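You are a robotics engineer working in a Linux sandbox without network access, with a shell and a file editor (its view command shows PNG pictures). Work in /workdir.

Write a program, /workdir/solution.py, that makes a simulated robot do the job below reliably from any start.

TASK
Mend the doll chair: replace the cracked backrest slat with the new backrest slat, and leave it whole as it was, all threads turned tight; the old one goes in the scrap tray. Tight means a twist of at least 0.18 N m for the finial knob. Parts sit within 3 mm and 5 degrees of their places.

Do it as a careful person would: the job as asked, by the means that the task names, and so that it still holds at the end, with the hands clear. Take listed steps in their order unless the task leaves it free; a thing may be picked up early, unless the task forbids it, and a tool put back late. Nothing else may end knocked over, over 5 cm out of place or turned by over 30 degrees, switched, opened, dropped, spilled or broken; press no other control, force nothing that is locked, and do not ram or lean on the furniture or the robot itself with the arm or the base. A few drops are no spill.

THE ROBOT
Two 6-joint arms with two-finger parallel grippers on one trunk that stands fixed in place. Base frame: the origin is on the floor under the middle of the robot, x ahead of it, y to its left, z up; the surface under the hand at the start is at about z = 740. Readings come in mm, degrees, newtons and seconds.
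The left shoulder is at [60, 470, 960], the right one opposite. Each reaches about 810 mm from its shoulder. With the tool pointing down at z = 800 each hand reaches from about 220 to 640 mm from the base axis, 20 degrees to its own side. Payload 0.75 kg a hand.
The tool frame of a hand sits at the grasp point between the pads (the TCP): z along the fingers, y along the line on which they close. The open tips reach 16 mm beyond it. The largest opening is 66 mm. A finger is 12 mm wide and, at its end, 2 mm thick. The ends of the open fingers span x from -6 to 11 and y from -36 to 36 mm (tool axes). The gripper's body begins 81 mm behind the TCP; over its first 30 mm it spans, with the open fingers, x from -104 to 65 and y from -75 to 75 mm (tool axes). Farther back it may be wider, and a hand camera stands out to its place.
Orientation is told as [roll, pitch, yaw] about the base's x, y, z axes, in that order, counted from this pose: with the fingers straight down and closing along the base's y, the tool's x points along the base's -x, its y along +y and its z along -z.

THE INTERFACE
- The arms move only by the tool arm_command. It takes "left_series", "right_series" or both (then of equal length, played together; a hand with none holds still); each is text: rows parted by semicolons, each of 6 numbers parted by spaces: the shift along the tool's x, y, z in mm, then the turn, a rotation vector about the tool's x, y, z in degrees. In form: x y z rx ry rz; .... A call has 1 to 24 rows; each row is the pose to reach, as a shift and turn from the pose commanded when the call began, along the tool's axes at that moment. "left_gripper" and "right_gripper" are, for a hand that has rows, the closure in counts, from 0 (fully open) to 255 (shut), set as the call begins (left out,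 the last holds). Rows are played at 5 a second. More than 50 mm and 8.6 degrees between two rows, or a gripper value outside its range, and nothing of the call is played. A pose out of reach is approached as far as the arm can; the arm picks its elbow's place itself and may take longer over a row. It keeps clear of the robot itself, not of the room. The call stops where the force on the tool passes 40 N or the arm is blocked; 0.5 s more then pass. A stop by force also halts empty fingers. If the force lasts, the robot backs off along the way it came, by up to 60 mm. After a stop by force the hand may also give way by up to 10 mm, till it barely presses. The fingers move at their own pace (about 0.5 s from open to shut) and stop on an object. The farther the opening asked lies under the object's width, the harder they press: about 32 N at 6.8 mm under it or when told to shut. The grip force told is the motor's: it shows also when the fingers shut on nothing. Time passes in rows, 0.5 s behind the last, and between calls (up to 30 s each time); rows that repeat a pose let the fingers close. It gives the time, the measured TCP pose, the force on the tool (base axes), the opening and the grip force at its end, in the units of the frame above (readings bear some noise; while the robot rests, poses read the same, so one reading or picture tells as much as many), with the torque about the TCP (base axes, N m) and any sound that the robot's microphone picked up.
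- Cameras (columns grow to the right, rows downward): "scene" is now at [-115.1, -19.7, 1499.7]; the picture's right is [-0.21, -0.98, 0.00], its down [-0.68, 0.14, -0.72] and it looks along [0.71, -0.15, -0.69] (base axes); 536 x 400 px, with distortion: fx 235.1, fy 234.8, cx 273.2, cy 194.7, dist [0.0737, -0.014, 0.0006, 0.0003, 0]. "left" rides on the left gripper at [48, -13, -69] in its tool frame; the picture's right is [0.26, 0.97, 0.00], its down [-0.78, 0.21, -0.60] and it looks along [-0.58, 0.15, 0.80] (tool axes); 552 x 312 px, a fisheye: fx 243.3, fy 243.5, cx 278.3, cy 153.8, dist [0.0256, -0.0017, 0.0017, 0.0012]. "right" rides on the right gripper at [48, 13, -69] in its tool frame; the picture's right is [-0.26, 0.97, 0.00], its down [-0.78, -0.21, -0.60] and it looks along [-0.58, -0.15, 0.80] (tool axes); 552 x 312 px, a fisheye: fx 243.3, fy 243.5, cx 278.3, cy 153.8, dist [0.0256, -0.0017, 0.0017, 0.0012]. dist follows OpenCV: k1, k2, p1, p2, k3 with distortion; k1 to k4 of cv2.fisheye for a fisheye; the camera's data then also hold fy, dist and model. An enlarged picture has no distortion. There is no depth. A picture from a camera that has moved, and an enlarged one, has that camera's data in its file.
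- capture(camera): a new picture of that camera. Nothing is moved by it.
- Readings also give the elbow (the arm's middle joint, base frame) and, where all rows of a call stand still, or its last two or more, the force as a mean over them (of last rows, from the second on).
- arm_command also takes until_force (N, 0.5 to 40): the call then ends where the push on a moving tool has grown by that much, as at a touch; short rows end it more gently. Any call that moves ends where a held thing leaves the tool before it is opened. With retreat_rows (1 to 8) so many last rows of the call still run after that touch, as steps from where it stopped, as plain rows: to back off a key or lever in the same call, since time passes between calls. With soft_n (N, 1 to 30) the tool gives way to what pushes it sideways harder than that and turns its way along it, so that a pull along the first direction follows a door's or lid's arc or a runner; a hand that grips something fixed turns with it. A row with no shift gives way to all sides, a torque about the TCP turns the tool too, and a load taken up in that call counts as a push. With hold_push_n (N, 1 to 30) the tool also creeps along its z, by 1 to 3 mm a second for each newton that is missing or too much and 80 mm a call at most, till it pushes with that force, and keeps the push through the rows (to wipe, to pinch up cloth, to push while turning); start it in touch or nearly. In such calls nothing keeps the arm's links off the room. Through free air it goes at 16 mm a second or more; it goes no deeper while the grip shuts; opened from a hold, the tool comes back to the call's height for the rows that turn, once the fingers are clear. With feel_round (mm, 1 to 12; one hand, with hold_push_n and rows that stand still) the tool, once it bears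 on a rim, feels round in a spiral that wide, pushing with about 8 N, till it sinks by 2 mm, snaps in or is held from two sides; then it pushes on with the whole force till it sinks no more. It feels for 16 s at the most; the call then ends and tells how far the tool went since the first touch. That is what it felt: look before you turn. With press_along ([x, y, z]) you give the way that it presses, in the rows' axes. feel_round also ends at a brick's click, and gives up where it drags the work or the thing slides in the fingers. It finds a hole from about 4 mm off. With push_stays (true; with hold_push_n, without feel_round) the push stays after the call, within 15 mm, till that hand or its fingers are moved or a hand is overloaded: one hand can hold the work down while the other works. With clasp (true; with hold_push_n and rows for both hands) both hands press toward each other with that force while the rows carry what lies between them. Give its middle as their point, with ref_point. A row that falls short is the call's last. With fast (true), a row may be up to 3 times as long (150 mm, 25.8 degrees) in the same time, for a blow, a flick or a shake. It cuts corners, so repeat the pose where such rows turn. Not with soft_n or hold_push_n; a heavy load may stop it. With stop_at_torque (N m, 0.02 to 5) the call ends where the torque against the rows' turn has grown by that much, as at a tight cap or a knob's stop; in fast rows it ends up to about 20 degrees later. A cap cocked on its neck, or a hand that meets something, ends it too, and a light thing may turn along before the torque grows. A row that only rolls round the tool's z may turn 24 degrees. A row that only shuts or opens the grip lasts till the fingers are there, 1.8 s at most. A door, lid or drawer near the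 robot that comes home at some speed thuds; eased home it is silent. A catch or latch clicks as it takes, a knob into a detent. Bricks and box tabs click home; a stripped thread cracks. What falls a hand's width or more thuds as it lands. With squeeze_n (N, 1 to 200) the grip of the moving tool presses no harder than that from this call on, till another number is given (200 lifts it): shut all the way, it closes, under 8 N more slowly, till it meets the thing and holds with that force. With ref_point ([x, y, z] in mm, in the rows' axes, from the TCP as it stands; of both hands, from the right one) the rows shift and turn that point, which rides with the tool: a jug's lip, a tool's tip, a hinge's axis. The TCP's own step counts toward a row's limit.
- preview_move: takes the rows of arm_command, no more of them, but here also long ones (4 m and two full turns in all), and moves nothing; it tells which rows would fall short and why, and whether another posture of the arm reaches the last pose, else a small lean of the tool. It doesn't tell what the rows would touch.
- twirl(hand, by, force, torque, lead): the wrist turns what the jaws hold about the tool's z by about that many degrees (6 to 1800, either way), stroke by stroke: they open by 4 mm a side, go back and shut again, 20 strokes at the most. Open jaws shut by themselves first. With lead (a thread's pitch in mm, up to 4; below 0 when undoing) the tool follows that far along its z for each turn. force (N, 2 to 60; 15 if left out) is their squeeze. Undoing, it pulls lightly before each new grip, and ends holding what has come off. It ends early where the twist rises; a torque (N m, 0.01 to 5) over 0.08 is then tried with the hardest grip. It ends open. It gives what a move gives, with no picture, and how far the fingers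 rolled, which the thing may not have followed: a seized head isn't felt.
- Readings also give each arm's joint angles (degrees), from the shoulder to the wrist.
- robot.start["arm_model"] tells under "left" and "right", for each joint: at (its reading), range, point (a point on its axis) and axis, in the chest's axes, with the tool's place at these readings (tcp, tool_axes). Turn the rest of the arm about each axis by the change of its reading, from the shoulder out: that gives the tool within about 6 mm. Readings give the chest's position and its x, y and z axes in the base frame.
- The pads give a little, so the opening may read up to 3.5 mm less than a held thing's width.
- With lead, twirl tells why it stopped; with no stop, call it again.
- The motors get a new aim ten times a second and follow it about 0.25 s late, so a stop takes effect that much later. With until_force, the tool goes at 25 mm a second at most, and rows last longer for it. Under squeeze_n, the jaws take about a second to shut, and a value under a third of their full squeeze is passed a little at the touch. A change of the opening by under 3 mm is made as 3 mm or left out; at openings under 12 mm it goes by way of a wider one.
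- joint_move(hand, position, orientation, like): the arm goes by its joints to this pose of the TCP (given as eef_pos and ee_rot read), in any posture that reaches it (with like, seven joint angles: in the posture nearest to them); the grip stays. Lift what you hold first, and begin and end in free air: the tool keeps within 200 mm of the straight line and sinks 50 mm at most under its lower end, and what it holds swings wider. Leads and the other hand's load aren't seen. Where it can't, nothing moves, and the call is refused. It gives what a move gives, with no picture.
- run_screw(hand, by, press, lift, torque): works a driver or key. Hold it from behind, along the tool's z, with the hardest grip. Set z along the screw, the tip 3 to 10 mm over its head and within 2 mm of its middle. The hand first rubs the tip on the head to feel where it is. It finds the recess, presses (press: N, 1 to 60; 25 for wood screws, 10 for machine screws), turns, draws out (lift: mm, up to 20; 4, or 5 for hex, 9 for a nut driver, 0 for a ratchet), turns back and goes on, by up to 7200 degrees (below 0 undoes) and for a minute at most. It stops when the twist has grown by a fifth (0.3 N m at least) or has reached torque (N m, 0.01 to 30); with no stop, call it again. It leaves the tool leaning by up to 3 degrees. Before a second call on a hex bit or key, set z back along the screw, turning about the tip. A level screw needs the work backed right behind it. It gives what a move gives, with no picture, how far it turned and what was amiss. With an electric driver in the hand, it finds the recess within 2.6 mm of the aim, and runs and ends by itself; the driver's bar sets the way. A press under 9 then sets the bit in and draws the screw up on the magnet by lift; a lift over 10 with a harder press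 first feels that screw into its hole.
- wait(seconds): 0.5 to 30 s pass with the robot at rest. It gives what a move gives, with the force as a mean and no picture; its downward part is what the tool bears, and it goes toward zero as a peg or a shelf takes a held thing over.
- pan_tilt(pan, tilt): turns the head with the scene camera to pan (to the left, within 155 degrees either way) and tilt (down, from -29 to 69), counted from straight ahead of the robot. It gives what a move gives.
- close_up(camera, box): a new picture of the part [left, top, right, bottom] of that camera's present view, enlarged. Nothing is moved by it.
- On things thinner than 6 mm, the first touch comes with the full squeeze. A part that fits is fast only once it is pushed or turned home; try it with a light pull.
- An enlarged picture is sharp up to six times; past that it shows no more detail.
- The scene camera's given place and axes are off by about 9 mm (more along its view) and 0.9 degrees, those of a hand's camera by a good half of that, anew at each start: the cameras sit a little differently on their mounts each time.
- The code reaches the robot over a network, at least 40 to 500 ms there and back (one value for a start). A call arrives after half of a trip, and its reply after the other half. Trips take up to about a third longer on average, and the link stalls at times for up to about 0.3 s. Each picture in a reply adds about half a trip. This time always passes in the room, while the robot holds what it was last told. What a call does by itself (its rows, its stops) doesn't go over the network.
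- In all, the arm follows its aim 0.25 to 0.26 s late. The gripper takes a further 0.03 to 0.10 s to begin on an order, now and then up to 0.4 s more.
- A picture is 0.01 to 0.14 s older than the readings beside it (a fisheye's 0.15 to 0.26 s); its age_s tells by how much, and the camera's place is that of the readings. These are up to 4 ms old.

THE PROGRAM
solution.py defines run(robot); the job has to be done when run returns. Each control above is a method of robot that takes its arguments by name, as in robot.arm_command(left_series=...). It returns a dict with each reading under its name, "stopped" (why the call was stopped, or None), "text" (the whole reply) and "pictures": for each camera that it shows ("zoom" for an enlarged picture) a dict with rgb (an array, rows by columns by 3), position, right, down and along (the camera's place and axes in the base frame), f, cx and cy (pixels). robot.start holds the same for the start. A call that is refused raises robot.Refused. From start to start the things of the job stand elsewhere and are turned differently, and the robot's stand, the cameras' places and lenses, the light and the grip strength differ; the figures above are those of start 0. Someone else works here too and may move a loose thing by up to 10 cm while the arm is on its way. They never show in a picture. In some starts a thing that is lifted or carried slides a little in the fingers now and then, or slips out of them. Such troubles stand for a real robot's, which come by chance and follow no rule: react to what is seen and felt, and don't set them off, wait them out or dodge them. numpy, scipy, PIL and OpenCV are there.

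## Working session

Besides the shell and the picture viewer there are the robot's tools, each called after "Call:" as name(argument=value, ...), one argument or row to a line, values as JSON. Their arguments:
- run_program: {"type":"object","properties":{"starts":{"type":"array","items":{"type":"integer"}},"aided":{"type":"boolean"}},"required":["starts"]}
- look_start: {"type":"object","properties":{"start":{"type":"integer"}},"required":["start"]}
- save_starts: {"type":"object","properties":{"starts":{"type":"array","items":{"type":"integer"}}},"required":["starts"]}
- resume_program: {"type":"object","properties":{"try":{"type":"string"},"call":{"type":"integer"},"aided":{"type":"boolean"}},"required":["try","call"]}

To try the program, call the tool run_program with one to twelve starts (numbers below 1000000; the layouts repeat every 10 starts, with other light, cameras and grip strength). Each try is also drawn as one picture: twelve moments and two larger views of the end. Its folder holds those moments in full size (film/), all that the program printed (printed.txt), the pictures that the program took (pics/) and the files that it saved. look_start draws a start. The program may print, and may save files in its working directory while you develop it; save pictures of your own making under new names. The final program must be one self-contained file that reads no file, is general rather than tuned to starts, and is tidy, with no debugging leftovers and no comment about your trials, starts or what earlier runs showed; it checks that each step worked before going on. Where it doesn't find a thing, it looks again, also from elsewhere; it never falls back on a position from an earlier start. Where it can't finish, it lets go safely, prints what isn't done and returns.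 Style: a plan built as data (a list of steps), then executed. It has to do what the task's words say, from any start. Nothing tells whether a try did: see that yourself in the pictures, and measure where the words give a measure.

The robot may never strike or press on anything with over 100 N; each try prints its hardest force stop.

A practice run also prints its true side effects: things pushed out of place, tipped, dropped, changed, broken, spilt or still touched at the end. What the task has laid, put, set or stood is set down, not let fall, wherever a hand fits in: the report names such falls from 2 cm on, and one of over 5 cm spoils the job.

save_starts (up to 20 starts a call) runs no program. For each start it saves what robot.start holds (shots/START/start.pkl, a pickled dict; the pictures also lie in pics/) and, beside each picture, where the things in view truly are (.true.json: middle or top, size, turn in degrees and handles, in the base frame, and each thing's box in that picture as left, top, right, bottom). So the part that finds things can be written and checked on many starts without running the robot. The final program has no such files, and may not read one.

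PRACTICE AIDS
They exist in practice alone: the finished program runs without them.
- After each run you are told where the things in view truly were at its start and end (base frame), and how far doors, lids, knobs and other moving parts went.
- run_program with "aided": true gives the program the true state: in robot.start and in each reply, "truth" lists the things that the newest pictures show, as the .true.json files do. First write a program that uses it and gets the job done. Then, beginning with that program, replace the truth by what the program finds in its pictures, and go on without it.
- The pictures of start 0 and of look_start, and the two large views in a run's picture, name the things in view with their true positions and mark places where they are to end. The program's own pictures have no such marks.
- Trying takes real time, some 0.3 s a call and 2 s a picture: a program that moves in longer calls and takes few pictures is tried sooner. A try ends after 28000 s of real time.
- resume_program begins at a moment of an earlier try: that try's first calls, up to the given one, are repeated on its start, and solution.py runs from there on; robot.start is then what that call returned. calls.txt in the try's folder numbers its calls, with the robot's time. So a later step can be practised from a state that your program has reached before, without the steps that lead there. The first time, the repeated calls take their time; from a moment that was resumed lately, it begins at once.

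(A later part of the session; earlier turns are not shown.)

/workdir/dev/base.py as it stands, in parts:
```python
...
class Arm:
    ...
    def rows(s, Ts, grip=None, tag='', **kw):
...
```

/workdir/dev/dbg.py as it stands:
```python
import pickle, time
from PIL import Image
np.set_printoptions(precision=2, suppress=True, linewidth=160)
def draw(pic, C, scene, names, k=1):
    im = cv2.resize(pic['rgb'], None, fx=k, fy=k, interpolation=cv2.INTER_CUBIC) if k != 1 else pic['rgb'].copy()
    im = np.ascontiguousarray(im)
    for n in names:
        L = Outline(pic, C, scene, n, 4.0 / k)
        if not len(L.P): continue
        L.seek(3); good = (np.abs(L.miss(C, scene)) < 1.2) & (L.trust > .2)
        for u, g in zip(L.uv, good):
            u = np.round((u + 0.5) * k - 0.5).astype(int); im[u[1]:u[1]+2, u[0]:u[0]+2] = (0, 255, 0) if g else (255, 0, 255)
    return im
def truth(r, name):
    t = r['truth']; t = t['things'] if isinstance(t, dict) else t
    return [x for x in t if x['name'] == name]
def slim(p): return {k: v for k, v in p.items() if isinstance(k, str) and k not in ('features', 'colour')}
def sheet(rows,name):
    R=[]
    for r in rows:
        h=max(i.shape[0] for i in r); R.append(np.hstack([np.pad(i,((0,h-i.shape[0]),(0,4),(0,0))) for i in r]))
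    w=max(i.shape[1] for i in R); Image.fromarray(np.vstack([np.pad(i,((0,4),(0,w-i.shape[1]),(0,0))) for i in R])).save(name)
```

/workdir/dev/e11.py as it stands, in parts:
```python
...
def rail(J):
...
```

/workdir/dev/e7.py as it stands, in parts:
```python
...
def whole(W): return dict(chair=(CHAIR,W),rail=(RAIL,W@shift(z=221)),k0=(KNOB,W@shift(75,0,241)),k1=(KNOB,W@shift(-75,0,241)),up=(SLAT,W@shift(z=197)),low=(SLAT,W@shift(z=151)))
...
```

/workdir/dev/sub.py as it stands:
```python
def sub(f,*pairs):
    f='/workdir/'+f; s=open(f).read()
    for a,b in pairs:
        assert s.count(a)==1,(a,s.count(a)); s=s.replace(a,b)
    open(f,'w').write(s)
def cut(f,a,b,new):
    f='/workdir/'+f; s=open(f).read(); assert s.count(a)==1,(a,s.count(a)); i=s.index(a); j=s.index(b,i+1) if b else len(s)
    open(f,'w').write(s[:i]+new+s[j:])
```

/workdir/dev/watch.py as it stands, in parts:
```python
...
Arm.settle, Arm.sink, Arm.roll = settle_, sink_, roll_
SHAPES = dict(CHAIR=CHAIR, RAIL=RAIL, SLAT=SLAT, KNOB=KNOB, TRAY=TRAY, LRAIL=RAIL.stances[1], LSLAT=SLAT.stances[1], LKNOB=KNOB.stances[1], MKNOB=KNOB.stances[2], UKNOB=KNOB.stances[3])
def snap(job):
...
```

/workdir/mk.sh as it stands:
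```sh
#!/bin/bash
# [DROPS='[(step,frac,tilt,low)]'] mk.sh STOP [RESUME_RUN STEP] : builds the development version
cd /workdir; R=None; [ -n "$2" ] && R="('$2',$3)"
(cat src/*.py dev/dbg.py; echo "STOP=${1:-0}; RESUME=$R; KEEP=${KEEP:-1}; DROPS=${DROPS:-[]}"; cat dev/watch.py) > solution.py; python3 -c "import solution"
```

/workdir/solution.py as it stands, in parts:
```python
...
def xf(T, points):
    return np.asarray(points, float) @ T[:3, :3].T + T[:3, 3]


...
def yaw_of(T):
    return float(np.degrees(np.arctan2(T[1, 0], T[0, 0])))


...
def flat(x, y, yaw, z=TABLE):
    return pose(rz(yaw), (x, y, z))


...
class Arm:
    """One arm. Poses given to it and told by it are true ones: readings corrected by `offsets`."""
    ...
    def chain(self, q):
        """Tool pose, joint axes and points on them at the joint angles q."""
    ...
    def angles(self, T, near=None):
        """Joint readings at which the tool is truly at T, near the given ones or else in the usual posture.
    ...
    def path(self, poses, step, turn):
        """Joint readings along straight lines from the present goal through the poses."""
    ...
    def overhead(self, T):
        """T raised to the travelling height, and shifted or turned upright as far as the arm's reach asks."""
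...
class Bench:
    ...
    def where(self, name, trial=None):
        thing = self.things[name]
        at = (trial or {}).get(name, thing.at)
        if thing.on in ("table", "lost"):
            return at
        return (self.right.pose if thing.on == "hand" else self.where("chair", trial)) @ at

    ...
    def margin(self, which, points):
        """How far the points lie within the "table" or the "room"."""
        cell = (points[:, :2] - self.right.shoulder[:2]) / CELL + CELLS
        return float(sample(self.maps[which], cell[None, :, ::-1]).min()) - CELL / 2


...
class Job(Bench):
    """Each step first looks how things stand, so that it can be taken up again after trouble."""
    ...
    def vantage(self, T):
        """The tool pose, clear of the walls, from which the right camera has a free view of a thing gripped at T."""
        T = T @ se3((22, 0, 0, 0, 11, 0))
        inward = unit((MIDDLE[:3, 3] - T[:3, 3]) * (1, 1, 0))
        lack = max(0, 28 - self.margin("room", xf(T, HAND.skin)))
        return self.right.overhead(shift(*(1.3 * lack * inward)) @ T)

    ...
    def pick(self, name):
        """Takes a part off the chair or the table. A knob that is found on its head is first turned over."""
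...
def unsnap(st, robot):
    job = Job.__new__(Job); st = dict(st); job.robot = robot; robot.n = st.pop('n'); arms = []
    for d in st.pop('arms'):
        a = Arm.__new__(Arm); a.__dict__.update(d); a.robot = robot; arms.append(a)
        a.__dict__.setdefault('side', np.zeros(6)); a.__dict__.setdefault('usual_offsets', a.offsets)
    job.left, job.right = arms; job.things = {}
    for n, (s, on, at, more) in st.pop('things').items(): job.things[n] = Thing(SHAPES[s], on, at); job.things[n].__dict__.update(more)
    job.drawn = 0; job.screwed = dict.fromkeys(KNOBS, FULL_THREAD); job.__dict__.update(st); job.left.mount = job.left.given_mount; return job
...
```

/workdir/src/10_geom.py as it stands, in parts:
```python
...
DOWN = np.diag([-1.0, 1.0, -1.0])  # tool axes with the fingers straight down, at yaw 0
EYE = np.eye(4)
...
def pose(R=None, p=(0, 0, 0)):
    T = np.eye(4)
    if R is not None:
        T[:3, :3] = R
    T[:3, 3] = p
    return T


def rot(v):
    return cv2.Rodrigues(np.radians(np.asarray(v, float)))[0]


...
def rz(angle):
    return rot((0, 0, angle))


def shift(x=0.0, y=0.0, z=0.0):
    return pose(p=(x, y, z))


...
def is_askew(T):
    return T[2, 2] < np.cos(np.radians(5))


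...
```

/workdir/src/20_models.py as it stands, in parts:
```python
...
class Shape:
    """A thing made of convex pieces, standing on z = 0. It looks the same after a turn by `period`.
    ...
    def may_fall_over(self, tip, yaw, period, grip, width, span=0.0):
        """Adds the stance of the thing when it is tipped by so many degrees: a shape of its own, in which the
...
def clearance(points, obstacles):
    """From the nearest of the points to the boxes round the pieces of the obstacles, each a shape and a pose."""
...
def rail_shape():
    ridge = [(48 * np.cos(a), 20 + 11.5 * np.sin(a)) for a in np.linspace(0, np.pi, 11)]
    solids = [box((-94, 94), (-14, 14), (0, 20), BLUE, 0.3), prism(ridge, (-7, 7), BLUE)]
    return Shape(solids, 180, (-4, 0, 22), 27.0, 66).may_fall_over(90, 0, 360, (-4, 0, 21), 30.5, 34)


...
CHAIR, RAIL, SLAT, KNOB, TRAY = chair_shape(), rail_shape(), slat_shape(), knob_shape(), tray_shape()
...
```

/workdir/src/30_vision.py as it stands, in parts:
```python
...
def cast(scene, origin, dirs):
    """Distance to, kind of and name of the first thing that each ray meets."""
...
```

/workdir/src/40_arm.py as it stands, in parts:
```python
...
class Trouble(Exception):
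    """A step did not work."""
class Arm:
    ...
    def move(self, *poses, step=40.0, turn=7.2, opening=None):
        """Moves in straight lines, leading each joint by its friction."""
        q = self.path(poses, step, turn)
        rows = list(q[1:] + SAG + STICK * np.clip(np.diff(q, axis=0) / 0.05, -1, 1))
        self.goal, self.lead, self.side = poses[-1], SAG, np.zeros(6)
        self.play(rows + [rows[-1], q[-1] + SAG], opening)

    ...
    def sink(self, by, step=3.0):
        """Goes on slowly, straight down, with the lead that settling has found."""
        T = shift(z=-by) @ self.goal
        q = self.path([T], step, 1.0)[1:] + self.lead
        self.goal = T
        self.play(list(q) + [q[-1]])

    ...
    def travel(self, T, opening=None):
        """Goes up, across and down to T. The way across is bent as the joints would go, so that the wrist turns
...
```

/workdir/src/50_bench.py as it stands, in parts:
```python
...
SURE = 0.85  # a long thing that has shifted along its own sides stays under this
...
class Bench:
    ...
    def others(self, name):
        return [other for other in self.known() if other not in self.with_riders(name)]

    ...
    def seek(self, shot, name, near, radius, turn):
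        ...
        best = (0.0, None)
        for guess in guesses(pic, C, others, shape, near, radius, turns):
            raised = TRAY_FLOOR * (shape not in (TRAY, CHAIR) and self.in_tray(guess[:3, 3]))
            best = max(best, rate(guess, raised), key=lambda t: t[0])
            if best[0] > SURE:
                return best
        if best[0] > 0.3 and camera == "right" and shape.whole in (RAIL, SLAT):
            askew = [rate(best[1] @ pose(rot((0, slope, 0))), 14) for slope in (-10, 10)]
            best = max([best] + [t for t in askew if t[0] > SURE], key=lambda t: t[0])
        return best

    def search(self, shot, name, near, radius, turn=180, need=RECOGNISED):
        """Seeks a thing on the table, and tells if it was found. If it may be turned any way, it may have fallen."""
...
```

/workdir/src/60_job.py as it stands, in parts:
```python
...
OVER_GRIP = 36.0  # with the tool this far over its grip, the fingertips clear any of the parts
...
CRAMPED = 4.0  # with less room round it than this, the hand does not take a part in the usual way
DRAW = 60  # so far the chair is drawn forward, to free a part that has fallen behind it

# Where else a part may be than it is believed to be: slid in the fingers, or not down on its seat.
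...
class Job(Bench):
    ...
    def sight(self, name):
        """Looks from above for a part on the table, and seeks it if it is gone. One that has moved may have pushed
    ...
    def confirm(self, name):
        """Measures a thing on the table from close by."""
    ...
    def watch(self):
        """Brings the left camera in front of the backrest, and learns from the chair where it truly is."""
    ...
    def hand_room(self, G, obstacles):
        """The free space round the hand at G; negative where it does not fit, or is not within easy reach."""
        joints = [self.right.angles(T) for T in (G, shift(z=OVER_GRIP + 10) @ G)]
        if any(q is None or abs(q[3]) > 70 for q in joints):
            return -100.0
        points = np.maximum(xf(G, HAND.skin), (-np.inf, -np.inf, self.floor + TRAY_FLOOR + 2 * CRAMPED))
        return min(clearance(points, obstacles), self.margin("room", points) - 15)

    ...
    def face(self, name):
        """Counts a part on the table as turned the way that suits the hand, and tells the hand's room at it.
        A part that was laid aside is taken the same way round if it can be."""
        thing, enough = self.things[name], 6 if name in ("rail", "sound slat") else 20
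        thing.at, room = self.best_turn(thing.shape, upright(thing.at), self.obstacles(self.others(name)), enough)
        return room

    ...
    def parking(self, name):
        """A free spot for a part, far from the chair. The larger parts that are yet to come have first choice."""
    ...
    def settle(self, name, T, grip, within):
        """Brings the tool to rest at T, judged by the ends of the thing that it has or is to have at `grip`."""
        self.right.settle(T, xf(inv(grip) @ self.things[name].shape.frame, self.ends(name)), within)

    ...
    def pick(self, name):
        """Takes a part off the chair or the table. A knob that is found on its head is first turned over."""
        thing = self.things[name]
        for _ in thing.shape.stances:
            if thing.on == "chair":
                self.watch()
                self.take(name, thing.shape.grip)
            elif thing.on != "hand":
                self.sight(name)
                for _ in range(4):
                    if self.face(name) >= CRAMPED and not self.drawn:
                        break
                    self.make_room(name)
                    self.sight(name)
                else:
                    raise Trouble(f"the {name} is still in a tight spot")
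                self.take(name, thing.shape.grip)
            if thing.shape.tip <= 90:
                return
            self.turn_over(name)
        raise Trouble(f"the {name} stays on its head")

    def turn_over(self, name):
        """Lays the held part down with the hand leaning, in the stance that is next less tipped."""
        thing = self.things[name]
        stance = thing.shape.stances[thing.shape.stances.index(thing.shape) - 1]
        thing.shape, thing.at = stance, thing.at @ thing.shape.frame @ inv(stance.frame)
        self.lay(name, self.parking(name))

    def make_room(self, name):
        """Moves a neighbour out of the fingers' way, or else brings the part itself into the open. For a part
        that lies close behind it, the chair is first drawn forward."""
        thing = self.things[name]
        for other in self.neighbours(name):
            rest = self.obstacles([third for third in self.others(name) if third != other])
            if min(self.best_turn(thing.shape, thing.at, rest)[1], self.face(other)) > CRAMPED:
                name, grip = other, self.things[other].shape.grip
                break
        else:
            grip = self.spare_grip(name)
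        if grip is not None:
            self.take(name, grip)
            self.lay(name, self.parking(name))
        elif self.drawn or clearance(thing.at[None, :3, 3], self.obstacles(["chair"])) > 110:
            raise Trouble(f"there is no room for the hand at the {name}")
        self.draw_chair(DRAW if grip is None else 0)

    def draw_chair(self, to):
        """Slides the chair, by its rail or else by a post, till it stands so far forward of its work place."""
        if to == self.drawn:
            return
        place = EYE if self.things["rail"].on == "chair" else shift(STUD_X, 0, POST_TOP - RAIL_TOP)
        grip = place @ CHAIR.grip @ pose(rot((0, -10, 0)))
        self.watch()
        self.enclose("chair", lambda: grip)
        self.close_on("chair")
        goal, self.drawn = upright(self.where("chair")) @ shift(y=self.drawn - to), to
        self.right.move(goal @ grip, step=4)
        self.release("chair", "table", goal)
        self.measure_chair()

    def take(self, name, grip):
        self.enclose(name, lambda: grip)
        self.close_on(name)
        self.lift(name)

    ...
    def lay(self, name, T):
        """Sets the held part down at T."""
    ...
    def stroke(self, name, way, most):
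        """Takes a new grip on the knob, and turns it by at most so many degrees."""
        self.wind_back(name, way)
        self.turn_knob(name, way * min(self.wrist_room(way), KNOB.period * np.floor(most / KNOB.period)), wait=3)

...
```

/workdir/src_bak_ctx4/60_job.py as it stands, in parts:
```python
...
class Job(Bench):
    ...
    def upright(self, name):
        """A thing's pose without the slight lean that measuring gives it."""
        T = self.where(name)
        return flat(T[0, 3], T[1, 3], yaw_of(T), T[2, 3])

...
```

View /workdir/runs/053_start88/film.png

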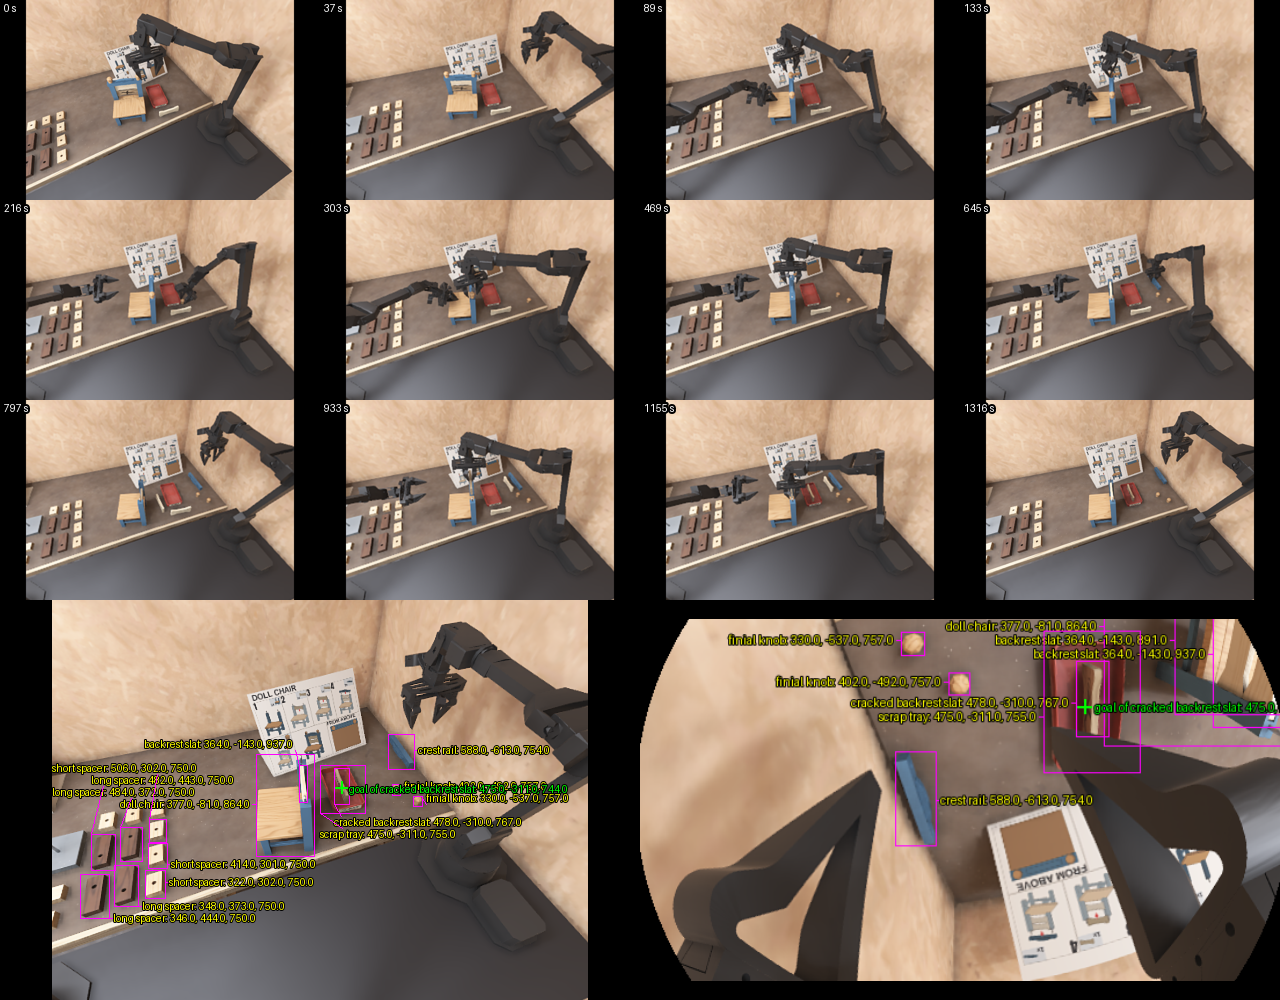

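```bash
cd /workdir && cat dev/room.py; ls runs/053_start88/*.pkl | tail -8; grep -n "rail" runs/049_start74/printed.txt runs/049_start77/printed.txt | head; grep -h "could not" runs/0{46,50}_*/dev.txt runs/049_*/printed.txt | sort | uniq -c
```

```text
import sys, pickle, numpy as np, time
sys.path.insert(0,'/workdir')
import solution as S
from solution import *
from multiprocessing import Pool
class R: n=0
def load(run, step): return unsnap(pickle.load(open(f'/workdir/runs/{run}/step{step:02d}.pkl','rb')), R())
def one(a):
    run, name, st, seed = a
    job = load(run, {'rail':9,'sound slat':10,'left knob':10}[name]); rng = np.random.default_rng(seed)
    th = job.things[name]; th.shape = th.shape.whole.stances[st]; W = job.where('chair')
    while True:
        p = xf(W, (rng.uniform(-150,150), rng.uniform(10,130), 0))
        th.at = flat(p[0], p[1], rng.uniform(0,360), job.floor)
        if clearance(xf(th.at, th.shape.skin), job.obstacles([o for o in job.others(name) if o != 'tray'])) > 2 and clearance(xf(th.at, th.shape.skin), job.obstacles(['tray'])) > 2: break
    loc = inv(W) @ th.at
    if job.face(name) >= CRAMPED: r = 'plain'
    else:
        try: r = 'spare' if job.spare_grip(name) is not None else job.rake_stroke(name) and 'rake'
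        except Trouble: r = 'none'
    return name, st, r, loc[0,3], loc[1,3], yaw_of(loc)
if __name__ == '__main__':
    jobs = [(f'050_start{80+k%10}', n, st, k) for n, st in (('rail',0),('rail',1),('sound slat',0),('sound slat',1),('left knob',0),('left knob',1)) for k in range(60)]
    t=time.time(); res = Pool(8).map(one, jobs); print(time.time()-t)
    for key in dict.fromkeys(r[:2] for r in res):
        rs = [r for r in res if r[:2]==key]
        print(key, {w: sum(r[2]==w for r in rs) for w in ('plain','spare','rake','none')}, ' '.join(f'({r[3]:.0f},{r[4]:.0f},{r[5]%180:.0f})' for r in rs if r[2]=='none')[:170])
runs/053_start88/v045.pkl
runs/053_start88/v046.pkl
runs/053_start88/v047.pkl
runs/053_start88/v064.pkl
runs/053_start88/v065.pkl
runs/053_start88/v085.pkl
runs/053_start88/v086.pkl
runs/053_start88/v114.pkl
runs/049_start74/printed.txt:9:done: lay the rail aside
runs/049_start74/printed.txt:14:could not put the rail back: the right arm was stopped: stopped in row 10 (right hand): the held thing left the tool; the commanded pose is now the measured one
runs/049_start74/printed.txt:15:done: put the rail back
runs/049_start77/printed.txt:9:could not lay the rail aside: the right arm was stopped: stopped in row 8 (right hand): the held thing left the tool; the commanded pose is now the measured one
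runs/049_start77/printed.txt:10:could not lay the rail aside: there is no room for the hand at the rail
runs/049_start77/printed.txt:11:could not lay the rail aside: the right arm was stopped: stopped in row 6 (right hand): the held thing left the tool; the commanded pose is now the measured one
runs/049_start77/printed.txt:12:done: lay the rail aside
runs/049_start77/printed.txt:18:done: put the rail back
      1 could not lay the rail aside: the right arm was stopped: stopped in row 6 (right hand): the held thing left the tool; the commanded pose is now the measured one
      1 could not lay the rail aside: the right arm was stopped: stopped in row 8 (right hand): the held thing left the tool; the commanded pose is now the measured one
      1 could not lay the rail aside: there is no room for the hand at the rail
      1 could not put the chair back where it stood: the right hand was stopped: stopped in row 1 (right hand): the force on the tool passed its limit at 40 N (the readings are from after the stop); the commanded pose is now the measured one
      1 could not put the left knob back: the left knob is not where it should be
      2 could not put the rail back: the rail is not where it should be
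      1 could not put the rail back: the right arm was stopped: stopped in row 10 (right hand): the held thing left the tool; the commanded pose is now the measured one
      1 could not put the right knob back: the right arm was stopped: stopped in row 13 (right hand): the held thing left the tool; the commanded pose is now the measured one
      1 could not put the right knob back: the right arm was stopped: stopped in row 5 (right hand): the held thing left the tool; the commanded pose is now the measured one
      1 could not put the right knob back: the right arm was stopped: stopped in row 8 (right hand): the held thing left the tool; the commanded pose is now the measured one
      1 could not put the right knob back: the right arm was stopped: stopped in row 9 (right hand): the held thing left the tool; the commanded pose is now the measured one
      3 could not put the right knob back: the right knob is not where it should be
      1 could not put the sound slat back: the right arm was stopped: stopped in row 8 (right hand): the held thing left the tool; the commanded pose is now the measured one
```

```bash
cd /workdir && grep -H "search[0-9]*\(L[0-9]*\)\? ok" runs/0{2,3,4,5}*/dev.txt | python3 -c "
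import sys,re,numpy as np,os
drop={}
for l in sys.stdin:
    f=l.split(':')[0]
    if f not in drop: drop[f]='DEV DROP' in open(f).read()
    m=re.search(r'(search\S+) ok \| ([a-z ]+?) [rs]\d.*d\[([^\]]*)\]',l)
    if not m: continue
    d=np.array(m.group(3).split(),float)
    if np.hypot(*d[:2])>30 and m.group(1) not in ('search380',) and not drop[f]: print(f[5:-8], l.split()[1], m.group(1), m.group(2), d[:2], d[5])
" | tail -50; ls -d runs/0{2,3,4,5}*/ | wc -l
```

```text
028_start25 v042 search260 chair [-169.6   45.1] 179.3
033_start26 v009 search260 new slat [118.9 -30.4] 86.5
033_start26 v015 search260 new slat [87.8  0.5] -0.0
033_start26 v021 search260 new slat [-77.1  -0.1] 0.0
033_start26 v039 search260 new slat [72.1  0.1] -0.0
034_start32 v059 search15 rail [ 38.1 -39. ] 4.2
034_start34 v081 search140L left knob [-74.4  34.6] -20.8
034_start35 v064 search25 right knob [-51.4  38.4] 0.0
035_start50 v066 search25 right knob [-15.   75.7] 1.4
035_start57 v059 search25 rail [ 33.4 -21. ] -2.1
035_start58 v067 search140L right knob [36.8 14.2] -49.0
035_start58 v085 search140L left knob [-51.1  87.9] -75.2
036_start58 v007 search260 right knob [-52.   -2.5] 1.7
042_start58 v022 search140L90 right knob [42.5 -0.3] -179.0
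046_start63 v060 search25 rail [ 33.8 -59. ] -7.7
050_start81 v067 search140 right knob [-59.6  45.4] 0.3
050_start86 v067 search140 right knob [ 52. -81.] -5.8
050_start91 v068 search140L90 right knob [54.7  3.6] -44.5
114
```

```bash
cd /workdir && cat > dev/wall.py <<'E'
import sys, pickle, numpy as np
sys.path.insert(0,'/workdir')
from solution import *
class R: n=0
def load(run, step): return unsnap(pickle.load(open(f'/workdir/runs/{run}/step{step:02d}.pkl','rb')), R())
for s in range(80,90):
    job=load(f'050_start{s}',10)
    ys=np.arange(-700,-500,2)
    def edge(x): return next((y for y in ys if job.margin('room',np.array([[x,y,0.]]))>0),None)
    xs=np.arange(600,800,2)
    far=max([x for x in xs if job.margin('table',np.array([[x,-500,0.]]))>0],default=None)
    near=min([x for x in np.arange(100,400,2) if job.margin('table',np.array([[x,-500,0.]]))>0],default=None)
    print(s,'wall',[edge(x) for x in (300,450,600)],'x',near,far,'|',*[f'{n[:7]} {job.where(n)[0,3]:.0f},{job.where(n)[1,3]:.0f},{yaw_of(job.where(n)):.0f};' for n in ('rail','sound slat','left knob','right knob','tray','new slat')])
E
python3 dev/wall.py
```

```text
80 wall [np.int64(-652), np.int64(-652), np.int64(-652)] x 268 662 | rail 517,-539,-180; sound s 514,-480,180; left kn 335,-540,-180; right k 395,-479,-180; tray 522,-315,-6; new sla 298,-299,-78;
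81 wall [np.int64(-672), np.int64(-672), np.int64(-672)] x 278 702 | rail 544,-553,-180; sound s 544,-492,180; left kn 318,-552,180; right k 380,-555,-180; tray 519,-329,-172; new sla 353,-323,-65;
82 wall [np.int64(-672), np.int64(-672), np.int64(-672)] x 268 732 | rail 530,-551,180; sound s 320,-570,-91; left kn 574,-477,-179; right k 366,-462,-179; tray 487,-370,-146; new sla 328,-338,-104;
83 wall [np.int64(-682), np.int64(-682), np.int64(-682)] x 258 692 | rail 546,-572,180; sound s 347,-539,-180; left kn 500,-493,180; right k 350,-449,180; tray 538,-376,-35; new sla 363,-278,-57;
84 wall [np.int64(-652), np.int64(-652), np.int64(-652)] x 268 692 | rail 531,-539,-90; sound s 470,-554,-90; left kn 335,-539,-180; right k 394,-495,-179; tray 505,-349,-8; new sla 341,-320,-59;
85 wall [np.int64(-652), np.int64(-642), np.int64(-642)] x 258 798 | rail 575,-524,-180; sound s 352,-524,-180; left kn 516,-450,180; right k 455,-461,-180; tray 521,-332,-17; new sla 298,-317,-84;
86 wall [np.int64(-642), np.int64(-642), np.int64(-642)] x 258 662 | rail 515,-524,-179; sound s 517,-463,180; left kn 336,-523,179; right k 394,-465,180; tray 473,-310,-160; new sla 288,-296,-68;
87 wall [np.int64(-682), np.int64(-682), np.int64(-682)] x 258 722 | rail 562,-568,-180; sound s 347,-568,180; left kn 573,-493,-179; right k 500,-494,-180; tray 483,-322,-170; new sla 333,-323,-89;
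88 wall [np.int64(-662), np.int64(-662), np.int64(-662)] x 268 692 | rail 545,-538,180; sound s 529,-480,180; left kn 335,-539,180; right k 394,-509,-179; tray 486,-305,-8; new sla 318,-316,-96;
89 wall [np.int64(-642), np.int64(-642), np.int64(-642)] x 258 682 | rail 532,-523,180; sound s 516,-465,180; left kn 335,-525,180; right k 393,-476,-180; tray 472,-305,177; new sla 288,-241,-101;
```

```bash
cd /workdir && python3 - <<'E'
exec(open('dev/sub.py').read())
sub('src/20_models.py',
('''    return Shape(solids, 180, (-4, 0, 22), 27.0, 66).may_fall_over(90, 0, 360, (-4, 0, 21), 30.5, 34)
''','''    rail = Shape(solids, 180, (-4, 0, 22), 27.0, 66).may_fall_over(90, 0, 360, (-4, 0, 21), 30.5, 34)
    return rail.may_fall_over(180, 0, 180, (-4, 0, 31), 27.0)
'''))
sub('src/50_bench.py',
('''[t for t in askew if t[0] > SURE]''','''[t for t in askew if t[0] > SURE and is_askew(t[1])]'''))
sub('src/60_job.py',
('''DRAW = 60  # so far the chair is drawn forward, to free a part that has fallen behind it
''','''DRAW = 60  # so far the chair or a part is drawn aside, to make room for the hand
'''),
('''        """Takes a part off the chair or the table. A knob that is found on its head is first turned over."""
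''','''        """Takes a part off the chair or the table. One that is found on its head is first turned over."""
'''),
('''                self.sight(name)
                for _ in range(4):
                    if self.face(name) >= CRAMPED and not self.drawn:
                        break
                    self.make_room(name)
                    self.sight(name)
                else:
                    raise Trouble(f"the {name} is still in a tight spot")
                self.take(name, thing.shape.grip)
''','''                self.free(name)
                self.take(name, thing.shape.grip)
'''),
('''    def make_room(self, name):
        """Moves a neighbour out of the fingers' way, or else brings the part itself into the open. For a part
        that lies close behind it, the chair is first drawn forward."""
''','''    def free(self, name):
        """Looks at a part on the table, and sees to it that the hand can take it in the usual way."""
        for _ in range(5):
            self.sight(name)
            if self.things[name].shape.tip == 180:
                self.drag(name)
            elif self.face(name) < CRAMPED or self.drawn:
                self.make_room(name)
            else:
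                return
        raise Trouble(f"the {name} still cannot be taken")

    def make_room(self, name):
        """Moves a neighbour out of the fingers' way, or else brings the part itself into the open. Where no grip
        fits, the chair is drawn away from the part, or the part from the wall."""
'''),
('''            self.lay(name, self.parking(name))
        elif self.drawn or clearance(thing.at[None, :3, 3], self.obstacles(["chair"])) > 110:
            raise Trouble(f"there is no room for the hand at the {name}")
        self.draw_chair(DRAW if grip is None else 0)
''','''            self.lay(name, self.parking(name))
            self.draw_chair(0)
        elif not self.drawn and clearance(thing.at[None, :3, 3], self.obstacles(["chair"])) < 110:
            self.draw_chair(DRAW)
        else:
            self.drag(name)

    def drag(self, name):
        """Presses the fingertips on a part and draws it sideways. One that rests on a narrow side rolls over."""
        arm, thing, obstacles = self.right, self.things[name], self.obstacles(self.others(name))
        top = 100 - cast({name: (thing.shape.solids, EYE)}, (0, 0, 100), np.array([[0.0, 0, -1]]))[0][0]
        strokes = []
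        for side, lean, turn in product((1, -1), (20, 35), (90, 270)):
            grip = pose(rot((-side * lean, 0, 0)) @ rz(turn) @ DOWN, (0, 0, top)) @ shift(-4, 0, -17)
            rooms = [self.hand_room(thing.at @ shift(y=side * far) @ grip, obstacles) for far in (0, DRAW)]
            strokes.append((min(rooms[0], 10) + 0.1 * min(rooms[1], 60), side, grip))
        room, side, grip = max(strokes, key=lambda stroke: stroke[0])
        if room < -10:
            raise Trouble(f"there is no room for the hand at the {name}")
        arm.travel(shift(z=OVER_GRIP) @ thing.at @ grip, 20)
        self.confirm(name)
        self.settle(name, shift(z=10) @ upright(thing.at) @ grip, grip, 2)
        arm.sink(14, 2)
        way = shift(*thing.at[:3, :3] @ (0, side * DRAW, 0) * (1, 1, 0))
        thing.at = way @ thing.at
        arm.move(way @ arm.goal, step=4)
        arm.move(shift(z=OVER_GRIP) @ arm.goal, step=8)
'''))
sub('dev/watch.py',("UKNOB=KNOB.stances[3])","UKNOB=KNOB.stances[3], URAIL=RAIL.stances[2])"))
E
grep -n "shift(\*thing.at" src/60_job.py; tail -5 runs/053_start88/calls.txt | cut -c1-100; grep -n "^68[0-9]\|^67[0-9]" runs/053_start88/calls.txt | cut -c1-90
```

```text
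465:        way = shift(*thing.at[:3, :3] @ (0, side * DRAW, 0) * (1, 1, 0))
727 1311.1 s close_up
728 1312.4 s arm_command
729 1313.6 s arm_command
730 1315.0 s arm_command
731 1316.2 s arm_command
670:670 1206.4 s close_up
671:671 1210.6 s arm_command
672:672 1210.7 s close_up
673:673 1212.3 s arm_command
674:674 1215.1 s arm_command
675:675 1215.2 s close_up
676:676 1215.4 s close_up
677:677 1216.7 s arm_command
678:678 1222.2 s arm_command
679:679 1223.5 s arm_command
680:680 1228.1 s arm_command
681:681 1230.3 s arm_command
682:682 1230.4 s close_up
683:683 1234.7 s arm_command
684:684 1234.8 s close_up
685:685 1237.0 s arm_command
686:686 1237.1 s close_up
687:687 1238.7 s arm_command
688:688 1239.8 s arm_command
689:689 1244.4 s arm_command
```

```bash
cd /workdir && ./mk.sh 14 053_start88 13
```

```text
(no output)
```

Call:
resume_program(
  try="053_start88",
  call=670,
)

```text
start 88: the program ran to its end; ended at 1455 s after 109 calls; force stops 0; side effects: none; picture: runs/054_start88/film.png
truly, at the start (base frame, mm): doll chair middle [412.0, -93.0, 864.0], turned -107.0 degrees; backrest slat middle [309.0, -315.0, 763.0], turned -96.0 degrees; backrest slat middle [474.0, -112.0, 937.0], turned -107.0 degrees; crest rail middle [474.0, -112.0, 977.0], turned -107.0 degrees; finial knob middle [495.0, -40.0, 998.0], turned -107.0 degrees; finial knob middle [452.0, -183.0, 998.0], turned -107.0 degrees; cracked backrest slat middle [474.0, -112.0, 891.0], turned -107.0 degrees; doll scrap top [477.0, -303.0, 744.0], turned -98.0 degrees; long spacer middle [346.0, 444.0, 750.0], turned 1.0 degrees; long spacer middle [482.0, 443.0, 750.0], turned 179.0 degrees; long spacer middle [348.0, 373.0, 750.0], turned -180.0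 degrees; long spacer middle [484.0, 372.0, 750.0], turned -1.0 degrees; short spacer middle [414.0, 301.0, 750.0], turned 2.0 degrees; short spacer middle [322.0, 302.0, 750.0], turned 0.0 degrees; seat slat middle [382.0, 666.0, 750.0], turned -90.0 degrees; short spacer middle [594.0, 443.0, 750.0], turned 0.0 degrees
truly, at the end (base frame, mm): doll chair middle [377.0, -81.0, 864.0], turned 167.0 degrees; backrest slat middle [364.0, -143.0, 891.0], turned 167.0 degrees; backrest slat middle [364.0, -143.0, 937.0], turned -13.0 degrees; crest rail middle [590.0, -617.0, 754.0], turned -4.0 degrees; finial knob middle [330.0, -537.0, 757.0], turned -68.0 degrees; finial knob middle [402.0, -492.0, 757.0], turned 113.0 degrees; cracked backrest slat middle [478.0, -310.0, 767.0], turned 175.0 degrees; doll scrap top [475.0, -311.0, 744.0], turned -95.0 degrees; long spacer middle [348.0, 373.0, 750.0], turned -180.0 degrees; scrap tray middle [475.0, -311.0, 755.0], turned -95.0 degrees; short spacer middle [322.0, 302.0, 750.0], turned 0.0 degrees; long spacer middle [346.0, 444.0, 750.0], turned 1.0 degrees; short spacer middle [414.0, 301.0, 750.0], turned 2.0 degrees; long spacer middle [484.0, 372.0, 750.0], turned -1.0 degrees; long spacer middle [482.0, 443.0, 750.0], turned 179.0 degrees; short spacer middle [506.0, 302.0, 750.0], turned -1.0 degrees
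steps 13
```

```bash
cd /workdir && cut -c1-170 runs/054_start88/dev.txt | head -24
```

```text
  v001 c672 t1210 search15L90 ok | rail r79/82 d[1.2 0.4 0.7 -0.3 -0.1 0.1]
  v002 c675 t1215 lookL90 FAIL | rail r1/202 d[0. -0.3 -0.  0. -0.  0.3]
  v003 c676 t1215 search25L90 ok | rail r47/48 d[-47.1 76.  -1.1 -0.  0.1 -5. ]
could not put the rail back: the rail is not where it should be
    sight left 0.87
  v004 c686 t1237 search15L90 ok | rail r72/74 d[-0.1 0. -0.1 -0.2 -0.1 -0.1]
  v005 c689 t1244 lookL90 ok | rail r174/180 d[-0.  0.5 -0.4 -0.  0.  0. ]
     settle 3 [-0.3  1.1 -1.2 -0.   0.1 -0.4];     sink [0.2 1.5 4.7 0.1 0.1 0. ] F [-6.2, 2.6, 8.0]
  v006 c697 t1264 search15L90 ok | rail r55/57 d[-0.9 60.2 -0.1 -0.2 -0.1 -0. ]
  v007 c700 t1272 lookL90 ok | rail r173/179 d[0.  0.4 0.1 -0.  0.1 -0. ]
     settle 3 [-0.4  0.7  0.1  0.1  0.1  0.2];     sink [ 0.3  0.6  4.9 -0.1 -0.1  0.2] F [-2.9, 1.3, 6.7]
  v008 c708 t1292 search15L90 ok | rail r56/57 d[0. 62.6 0.1 -0.1 0.  0. ]
  v009 c711 t1299 lookL90 ok | rail r157/163 d[-0.4 0.2 -0.2 -0.  0.  0.1]
     settle 3 [-0.1  0.3  1.9 -0.   0.   0.1];     sink [-1.3  0.6  6.2 -0.4  0.3  0.3] F [-4.4, 0.8, 7.4]
could not put the rail back: the right arm does not reach [ 532. -542. 1060.]
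    sight left 0.88
  v010 c727 t1338 search15L90 ok | rail r73/74 d[-0.8 60.2 -0. -0.2 -0. -0.1]
  v011 c730 t1345 lookL90 ok | rail r156/160 d[0.2 0.5 -0.1 -0.  0. -0. ]
     settle 3 [ 0.6 -1.3  0.6  0.2 -0.3  0.1];     sink [ 1.   0.   6.3 -0.1 -0.3  0.4] F [-2.1, 1.6, 6.3]
could not put the rail back: the right arm does not reach [ 533. -543. 1060.]
    sight left 0.88
  v012 c746 t1384 search15L90 ok | rail r72/74 d[-0.8 59.3 -0.4 -0.2 -0.1 -0. ]
could not put the rail back: the right arm does not reach [ 558. -575. 1060.]
    sight left 0.87
```

```bash
cd /workdir && python3 - <<'E'
exec(open('dev/sub.py').read())
cut('src/60_job.py','    def drag(self, name):','    def draw_chair(','''    def rake(self, name):
        """Sets the fingertips behind a part and draws it sideways. One that rests on a narrow side rolls over."""
        arm, thing, obstacles = self.right, self.things[name], self.obstacles(self.others(name))
        strokes = []
        for side, lean, turn in product((1, -1), (20, 35), (90, 270)):
            tips = thing.shape.middle + (0, -side * (thing.shape.size[1] / 2 + 8), 2)
            grip = pose(rot((-side * lean, 0, 0)) @ rz(turn) @ DOWN, tips) @ shift(-4, 0, -17)
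            rooms = [self.hand_room(thing.at @ shift(y=side * far) @ grip, obstacles) for far in (0, DRAW)]
            strokes.append((min(rooms[0], 10) + 0.1 * min(rooms[1], 60), side, grip))
        room, side, grip = max(strokes, key=lambda stroke: stroke[0])
        if room < -6:
            raise Trouble(f"there is no room for the hand at the {name}")
        arm.travel(shift(z=OVER_GRIP + 4) @ thing.at @ grip, 20)
        self.confirm(name)
        self.settle(name, shift(z=OVER_GRIP) @ upright(thing.at) @ grip, grip, 2)
        arm.sink(OVER_GRIP, 4)
        way = shift(*(rz(yaw_of(thing.at)) @ (0, side * DRAW, 0)))
        thing.at = way @ thing.at
        arm.move(way @ arm.goal, step=4)
        arm.move(arm.goal @ shift(z=-OVER_GRIP), step=8)

''')
import re
s=open('src/60_job.py').read().replace('self.drag(name)','self.rake(name)'); open('src/60_job.py','w').write(s)
E
./mk.sh 14 053_start88 13; cat > dev/rk.py <<'E'
import sys, pickle, numpy as np
sys.path.insert(0,'/workdir')
from solution import *
class R: n=0
st=pickle.load(open('/workdir/runs/054_start88/v009.pkl','rb'))[0]
job=unsnap(st,R()); a=job.right; th=job.things['rail']; obs=job.obstacles(job.others('rail'))
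print(a.limits.T, a.q)
for side, lean, turn in product((1, -1), (20, 35), (90, 270)):
    tips = th.shape.middle + (0, -side * (th.shape.size[1] / 2 + 8), 2)
    grip = pose(rot((-side * lean, 0, 0)) @ rz(turn) @ DOWN, tips) @ shift(-4, 0, -17)
    T=th.at@grip; 
    try: oh=a.overhead(T); q=a.angles(oh)
    except Trouble: oh=EYE;q=None
    print(side,lean,turn,np.round([job.hand_room(th.at @ shift(y=side * far) @ grip, obs) for far in (0,60)]), a.angles(T), oh[:3,3].round(), q)
E
python3 dev/rk.py
```

```text
[[-175. -104.    2. -175. -105. -175.]
 [ 175.   70.  178.  175.  126.  175.]] [ -1.86  51.19  62.99 -36.75  72.69 -73.1 ]
1 20 90 [-117. -177.] [-21.05  58.71  52.19  20.64  77.43  68.39] [ 552. -595. 1060.] [-21.63  40.2   30.71  21.83 115.28  81.6 ]
1 20 270 [ -68. -127.] [ -20.32   57.89   53.29   20.67   76.89 -111.03] [ 553. -588. 1060.] [-20.91  39.14  32.65  21.64 114.19 -98.08]
1 35 90 [-141. -100.] [-25.72  66.62  41.55  33.25  88.24  63.51] [ 552. -598. 1060.] [-26.64  45.45  25.72  37.91 119.51  84.09]
1 35 270 [-123. -100.] [ -25.11   65.29   43.33   33.35   87.5  -116.25] [ 553. -592. 1060.] [-26.04  43.93  28.6   37.43 118.07 -96.37]
-1 20 90 [-76.  -6.] [-10.91  53.52  62.11 -21.34  65.31  94.29] [ 565. -632. 1060.] [-10.51  37.6   35.43 -19.62 105.38  79.43]
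-1 20 270 [-33.   2.] [-10.12  53.65  62.43 -21.51  65.17 -84.75] [ 565. -625. 1060.] [ -9.72  37.28  36.01 -19.74 105.39 -99.77]
-1 35 90 [-40.  -3.] [ -5.6   55.57  63.31 -37.96  67.51 107.62] [ 579. -633. 1060.] [ -5.27  39.82  36.16 -34.87 102.48  82.17]
-1 35 270 [ 0. -7.] [ -4.91  56.1   63.22 -38.05  67.58 -71.54] [ 580. -626. 1060.] [ -4.58  39.82  36.17 -35.02 102.85 -97.29]
```

```bash
cd /workdir && cat > dev/rk.py <<'E'
import sys, pickle, numpy as np, traceback, collections
sys.path.insert(0,'/workdir')
import solution as S
from solution import *
from multiprocessing import Pool
class R: n=0
def load(run, step): return unsnap(pickle.load(open(f'/workdir/runs/{run}/step{step:02d}.pkl','rb')), R())
def play(self, rows, opening=None):
    self.q=np.array(rows[-1])-self.lead; self.pose=self.chain(self.q+self.offsets)[0]
Arm.play=play; Arm.settle=S._settle; Arm.sink=S._sink; Arm.travel=S._travel; Arm.grip=lambda s,o:None
Job.confirm=lambda s,n:None; Job.holds=lambda s,n:True; Job.look=lambda s,*a,**k:1.0
def sight(s,name):
    s.face(name); s.right.travel(s.vantage(s.where(name) @ s.things[name].shape.grip))
Job.sight=sight
_rake=Job.rake
def rake(s,n): s.log.append('rake'); _rake(s,n); th=s.things[n]; th.shape=RAIL.stances[1] if th.shape.tip==180 else th.shape
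Job.rake=rake
def dc(s,to):
    if to!=s.drawn: s.log.append('draw'); s.things['chair'].at=s.things['chair'].at@shift(y=s.drawn-to); s.drawn=to
Job.draw_chair=dc
_take=Job.take
def take(s,n,g): s.log.append('take'); _take(s,n,g)
Job.take=take
def one(a):
    run,name,st,seed,mode=a
    job=load(run,{'rail':13,'sound slat':12,'left knob':16}[name]); rng=np.random.default_rng(seed); job.log=[]
    th=job.things[name]; th.shape=th.shape.whole.stances[st]; W=th.at
    for _ in range(500):
        if mode=='moved':
            b=rng.uniform(0,2*np.pi); r=rng.uniform(40,100); th.at=flat(W[0,3]+r*np.cos(b),W[1,3]+r*np.sin(b),yaw_of(W)+rng.uniform(-10,10),job.floor)
        else: th.at=flat(rng.uniform(280,640),rng.uniform(-680,-380),rng.uniform(0,360),job.floor)
        p=xf(th.at,th.shape.skin)
        if clearance(p,job.obstacles(job.others(name)))>3 and job.margin('table',p)>10: break
    P=th.at.copy(); wall=job.margin('room',P[None,:3,3])
    try: job.pick(name); r='ok:'+'+'.join(job.log[:-1])
    except Trouble as e:
        tb=traceback.extract_tb(sys.exc_info()[2]); r='FAIL:'+'+'.join(job.log)+':'+'>'.join(f.name for f in tb[2:] if f.name not in('move','path'))
    return (name,st,mode),r,f'{run[-2:]}({P[0,3]:.0f},{P[1,3]:.0f},{yaw_of(P):.0f},w{wall:.0f})'
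if __name__=='__main__':
    N=int(sys.argv[1]); kinds=[('rail',0,'moved'),('sound slat',0,'moved'),('left knob',0,'moved'),('rail',0,'any'),('rail',1,'any'),('rail',2,'any'),('sound slat',1,'any'),('left knob',1,'any')]
    res=Pool(8).map(one,[(f'050_start{80+k%10}',n,st,k,m) for n,st,m in kinds for k in range(N)],chunksize=2)
    for key in kinds:
        rs=[r for r in res if r[0]==key]; c=collections.Counter(r[1] for r in rs)
        print(key,{k:v for k,v in c.items() if k.startswith('ok')})
        for k,v in c.items():
            if k.startswith('FAIL'): print('    ',v,k,*[r[2] for r in rs if r[1]==k][:3])
E
time OMP_NUM_THREADS=1 python3 dev/rk.py 60
```

```text
('rail', 0, 'moved') {'ok:rake': 14, 'ok:': 24, 'ok:take': 11}
     1 FAIL:rake:free>make_room>rake>rake>travel 83(606,-641,-174,w44)
     7 FAIL::free>sight>vantage>overhead 85(544,-607,177,w38) 89(546,-594,176,w51) 87(543,-624,173,w61)
     1 FAIL:rake:free>sight>travel 88(601,-612,-175,w52)
     1 FAIL:rake:free>make_room>rake>rake 84(623,-537,-95,w62)
     1 FAIL:take:free>make_room>take>take>enclose>travel>way_in>overhead 86(552,-549,176,w97)
('sound slat', 0, 'moved') {'ok:take': 13, 'ok:': 36, 'ok:rake': 8}
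     1 FAIL:take:free>make_room>lay>travel>way_in>overhead 80(590,-450,-172,w85)
     1 FAIL:rake+take:free>make_room>take>take>enclose>travel>way_in>overhead 80(535,-567,-179,w88)
     1 FAIL::free>sight>vantage>overhead 85(397,-604,175,w41)
('left knob', 0, 'moved') {'ok:take': 8, 'ok:': 49}
     3 FAIL:rake:free>make_room>rake>rake 81(333,-627,-176,w48) 80(325,-621,-171,w33) 80(356,-628,-179,w27)
('rail', 0, 'any') {'ok:rake': 5, 'ok:take': 11, 'ok:': 44}
('rail', 1, 'any') {'ok:rake': 4, 'ok:take': 23, 'ok:': 30, 'ok:rake+take': 1}
     2 FAIL::free>sight>vantage>overhead 82(515,-542,-4,w133) 83(533,-564,-7,w122)
('rail', 2, 'any') {'ok:rake': 37, 'ok:rake+take': 15}
     3 FAIL:rake:free>rake>rake 81(622,-586,152,w86) 85(640,-484,84,w86) 80(605,-563,172,w73)
     2 FAIL:rake:free>rake>rake>travel 85(637,-444,44,w88) 81(623,-450,45,w88)
     3 FAIL:rake:free>sight>vantage>overhead 86(537,-436,-163,w128) 89(505,-483,5,w162) 80(563,-430,-163,w116)
('sound slat', 1, 'any') {'ok:': 37, 'ok:take': 16, 'ok:rake+take': 3, 'ok:rake': 1}
     2 FAIL:rake:free>make_room>rake>rake 84(630,-590,167,w64) 84(615,-538,-104,w69)
     1 FAIL::free>sight>vantage>overhead 84(353,-590,-8,w65)
('left knob', 1, 'any') {'ok:take': 25, 'ok:': 33}
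     1 FAIL:rake:free>make_room>rake>rake 80(624,-618,-62,w37)
     1 FAIL:take:free>make_room>take>take>enclose>travel 81(619,-588,92,w86)
real	1m21.460s
user	2m39.677s
sys	0m0.236s
```

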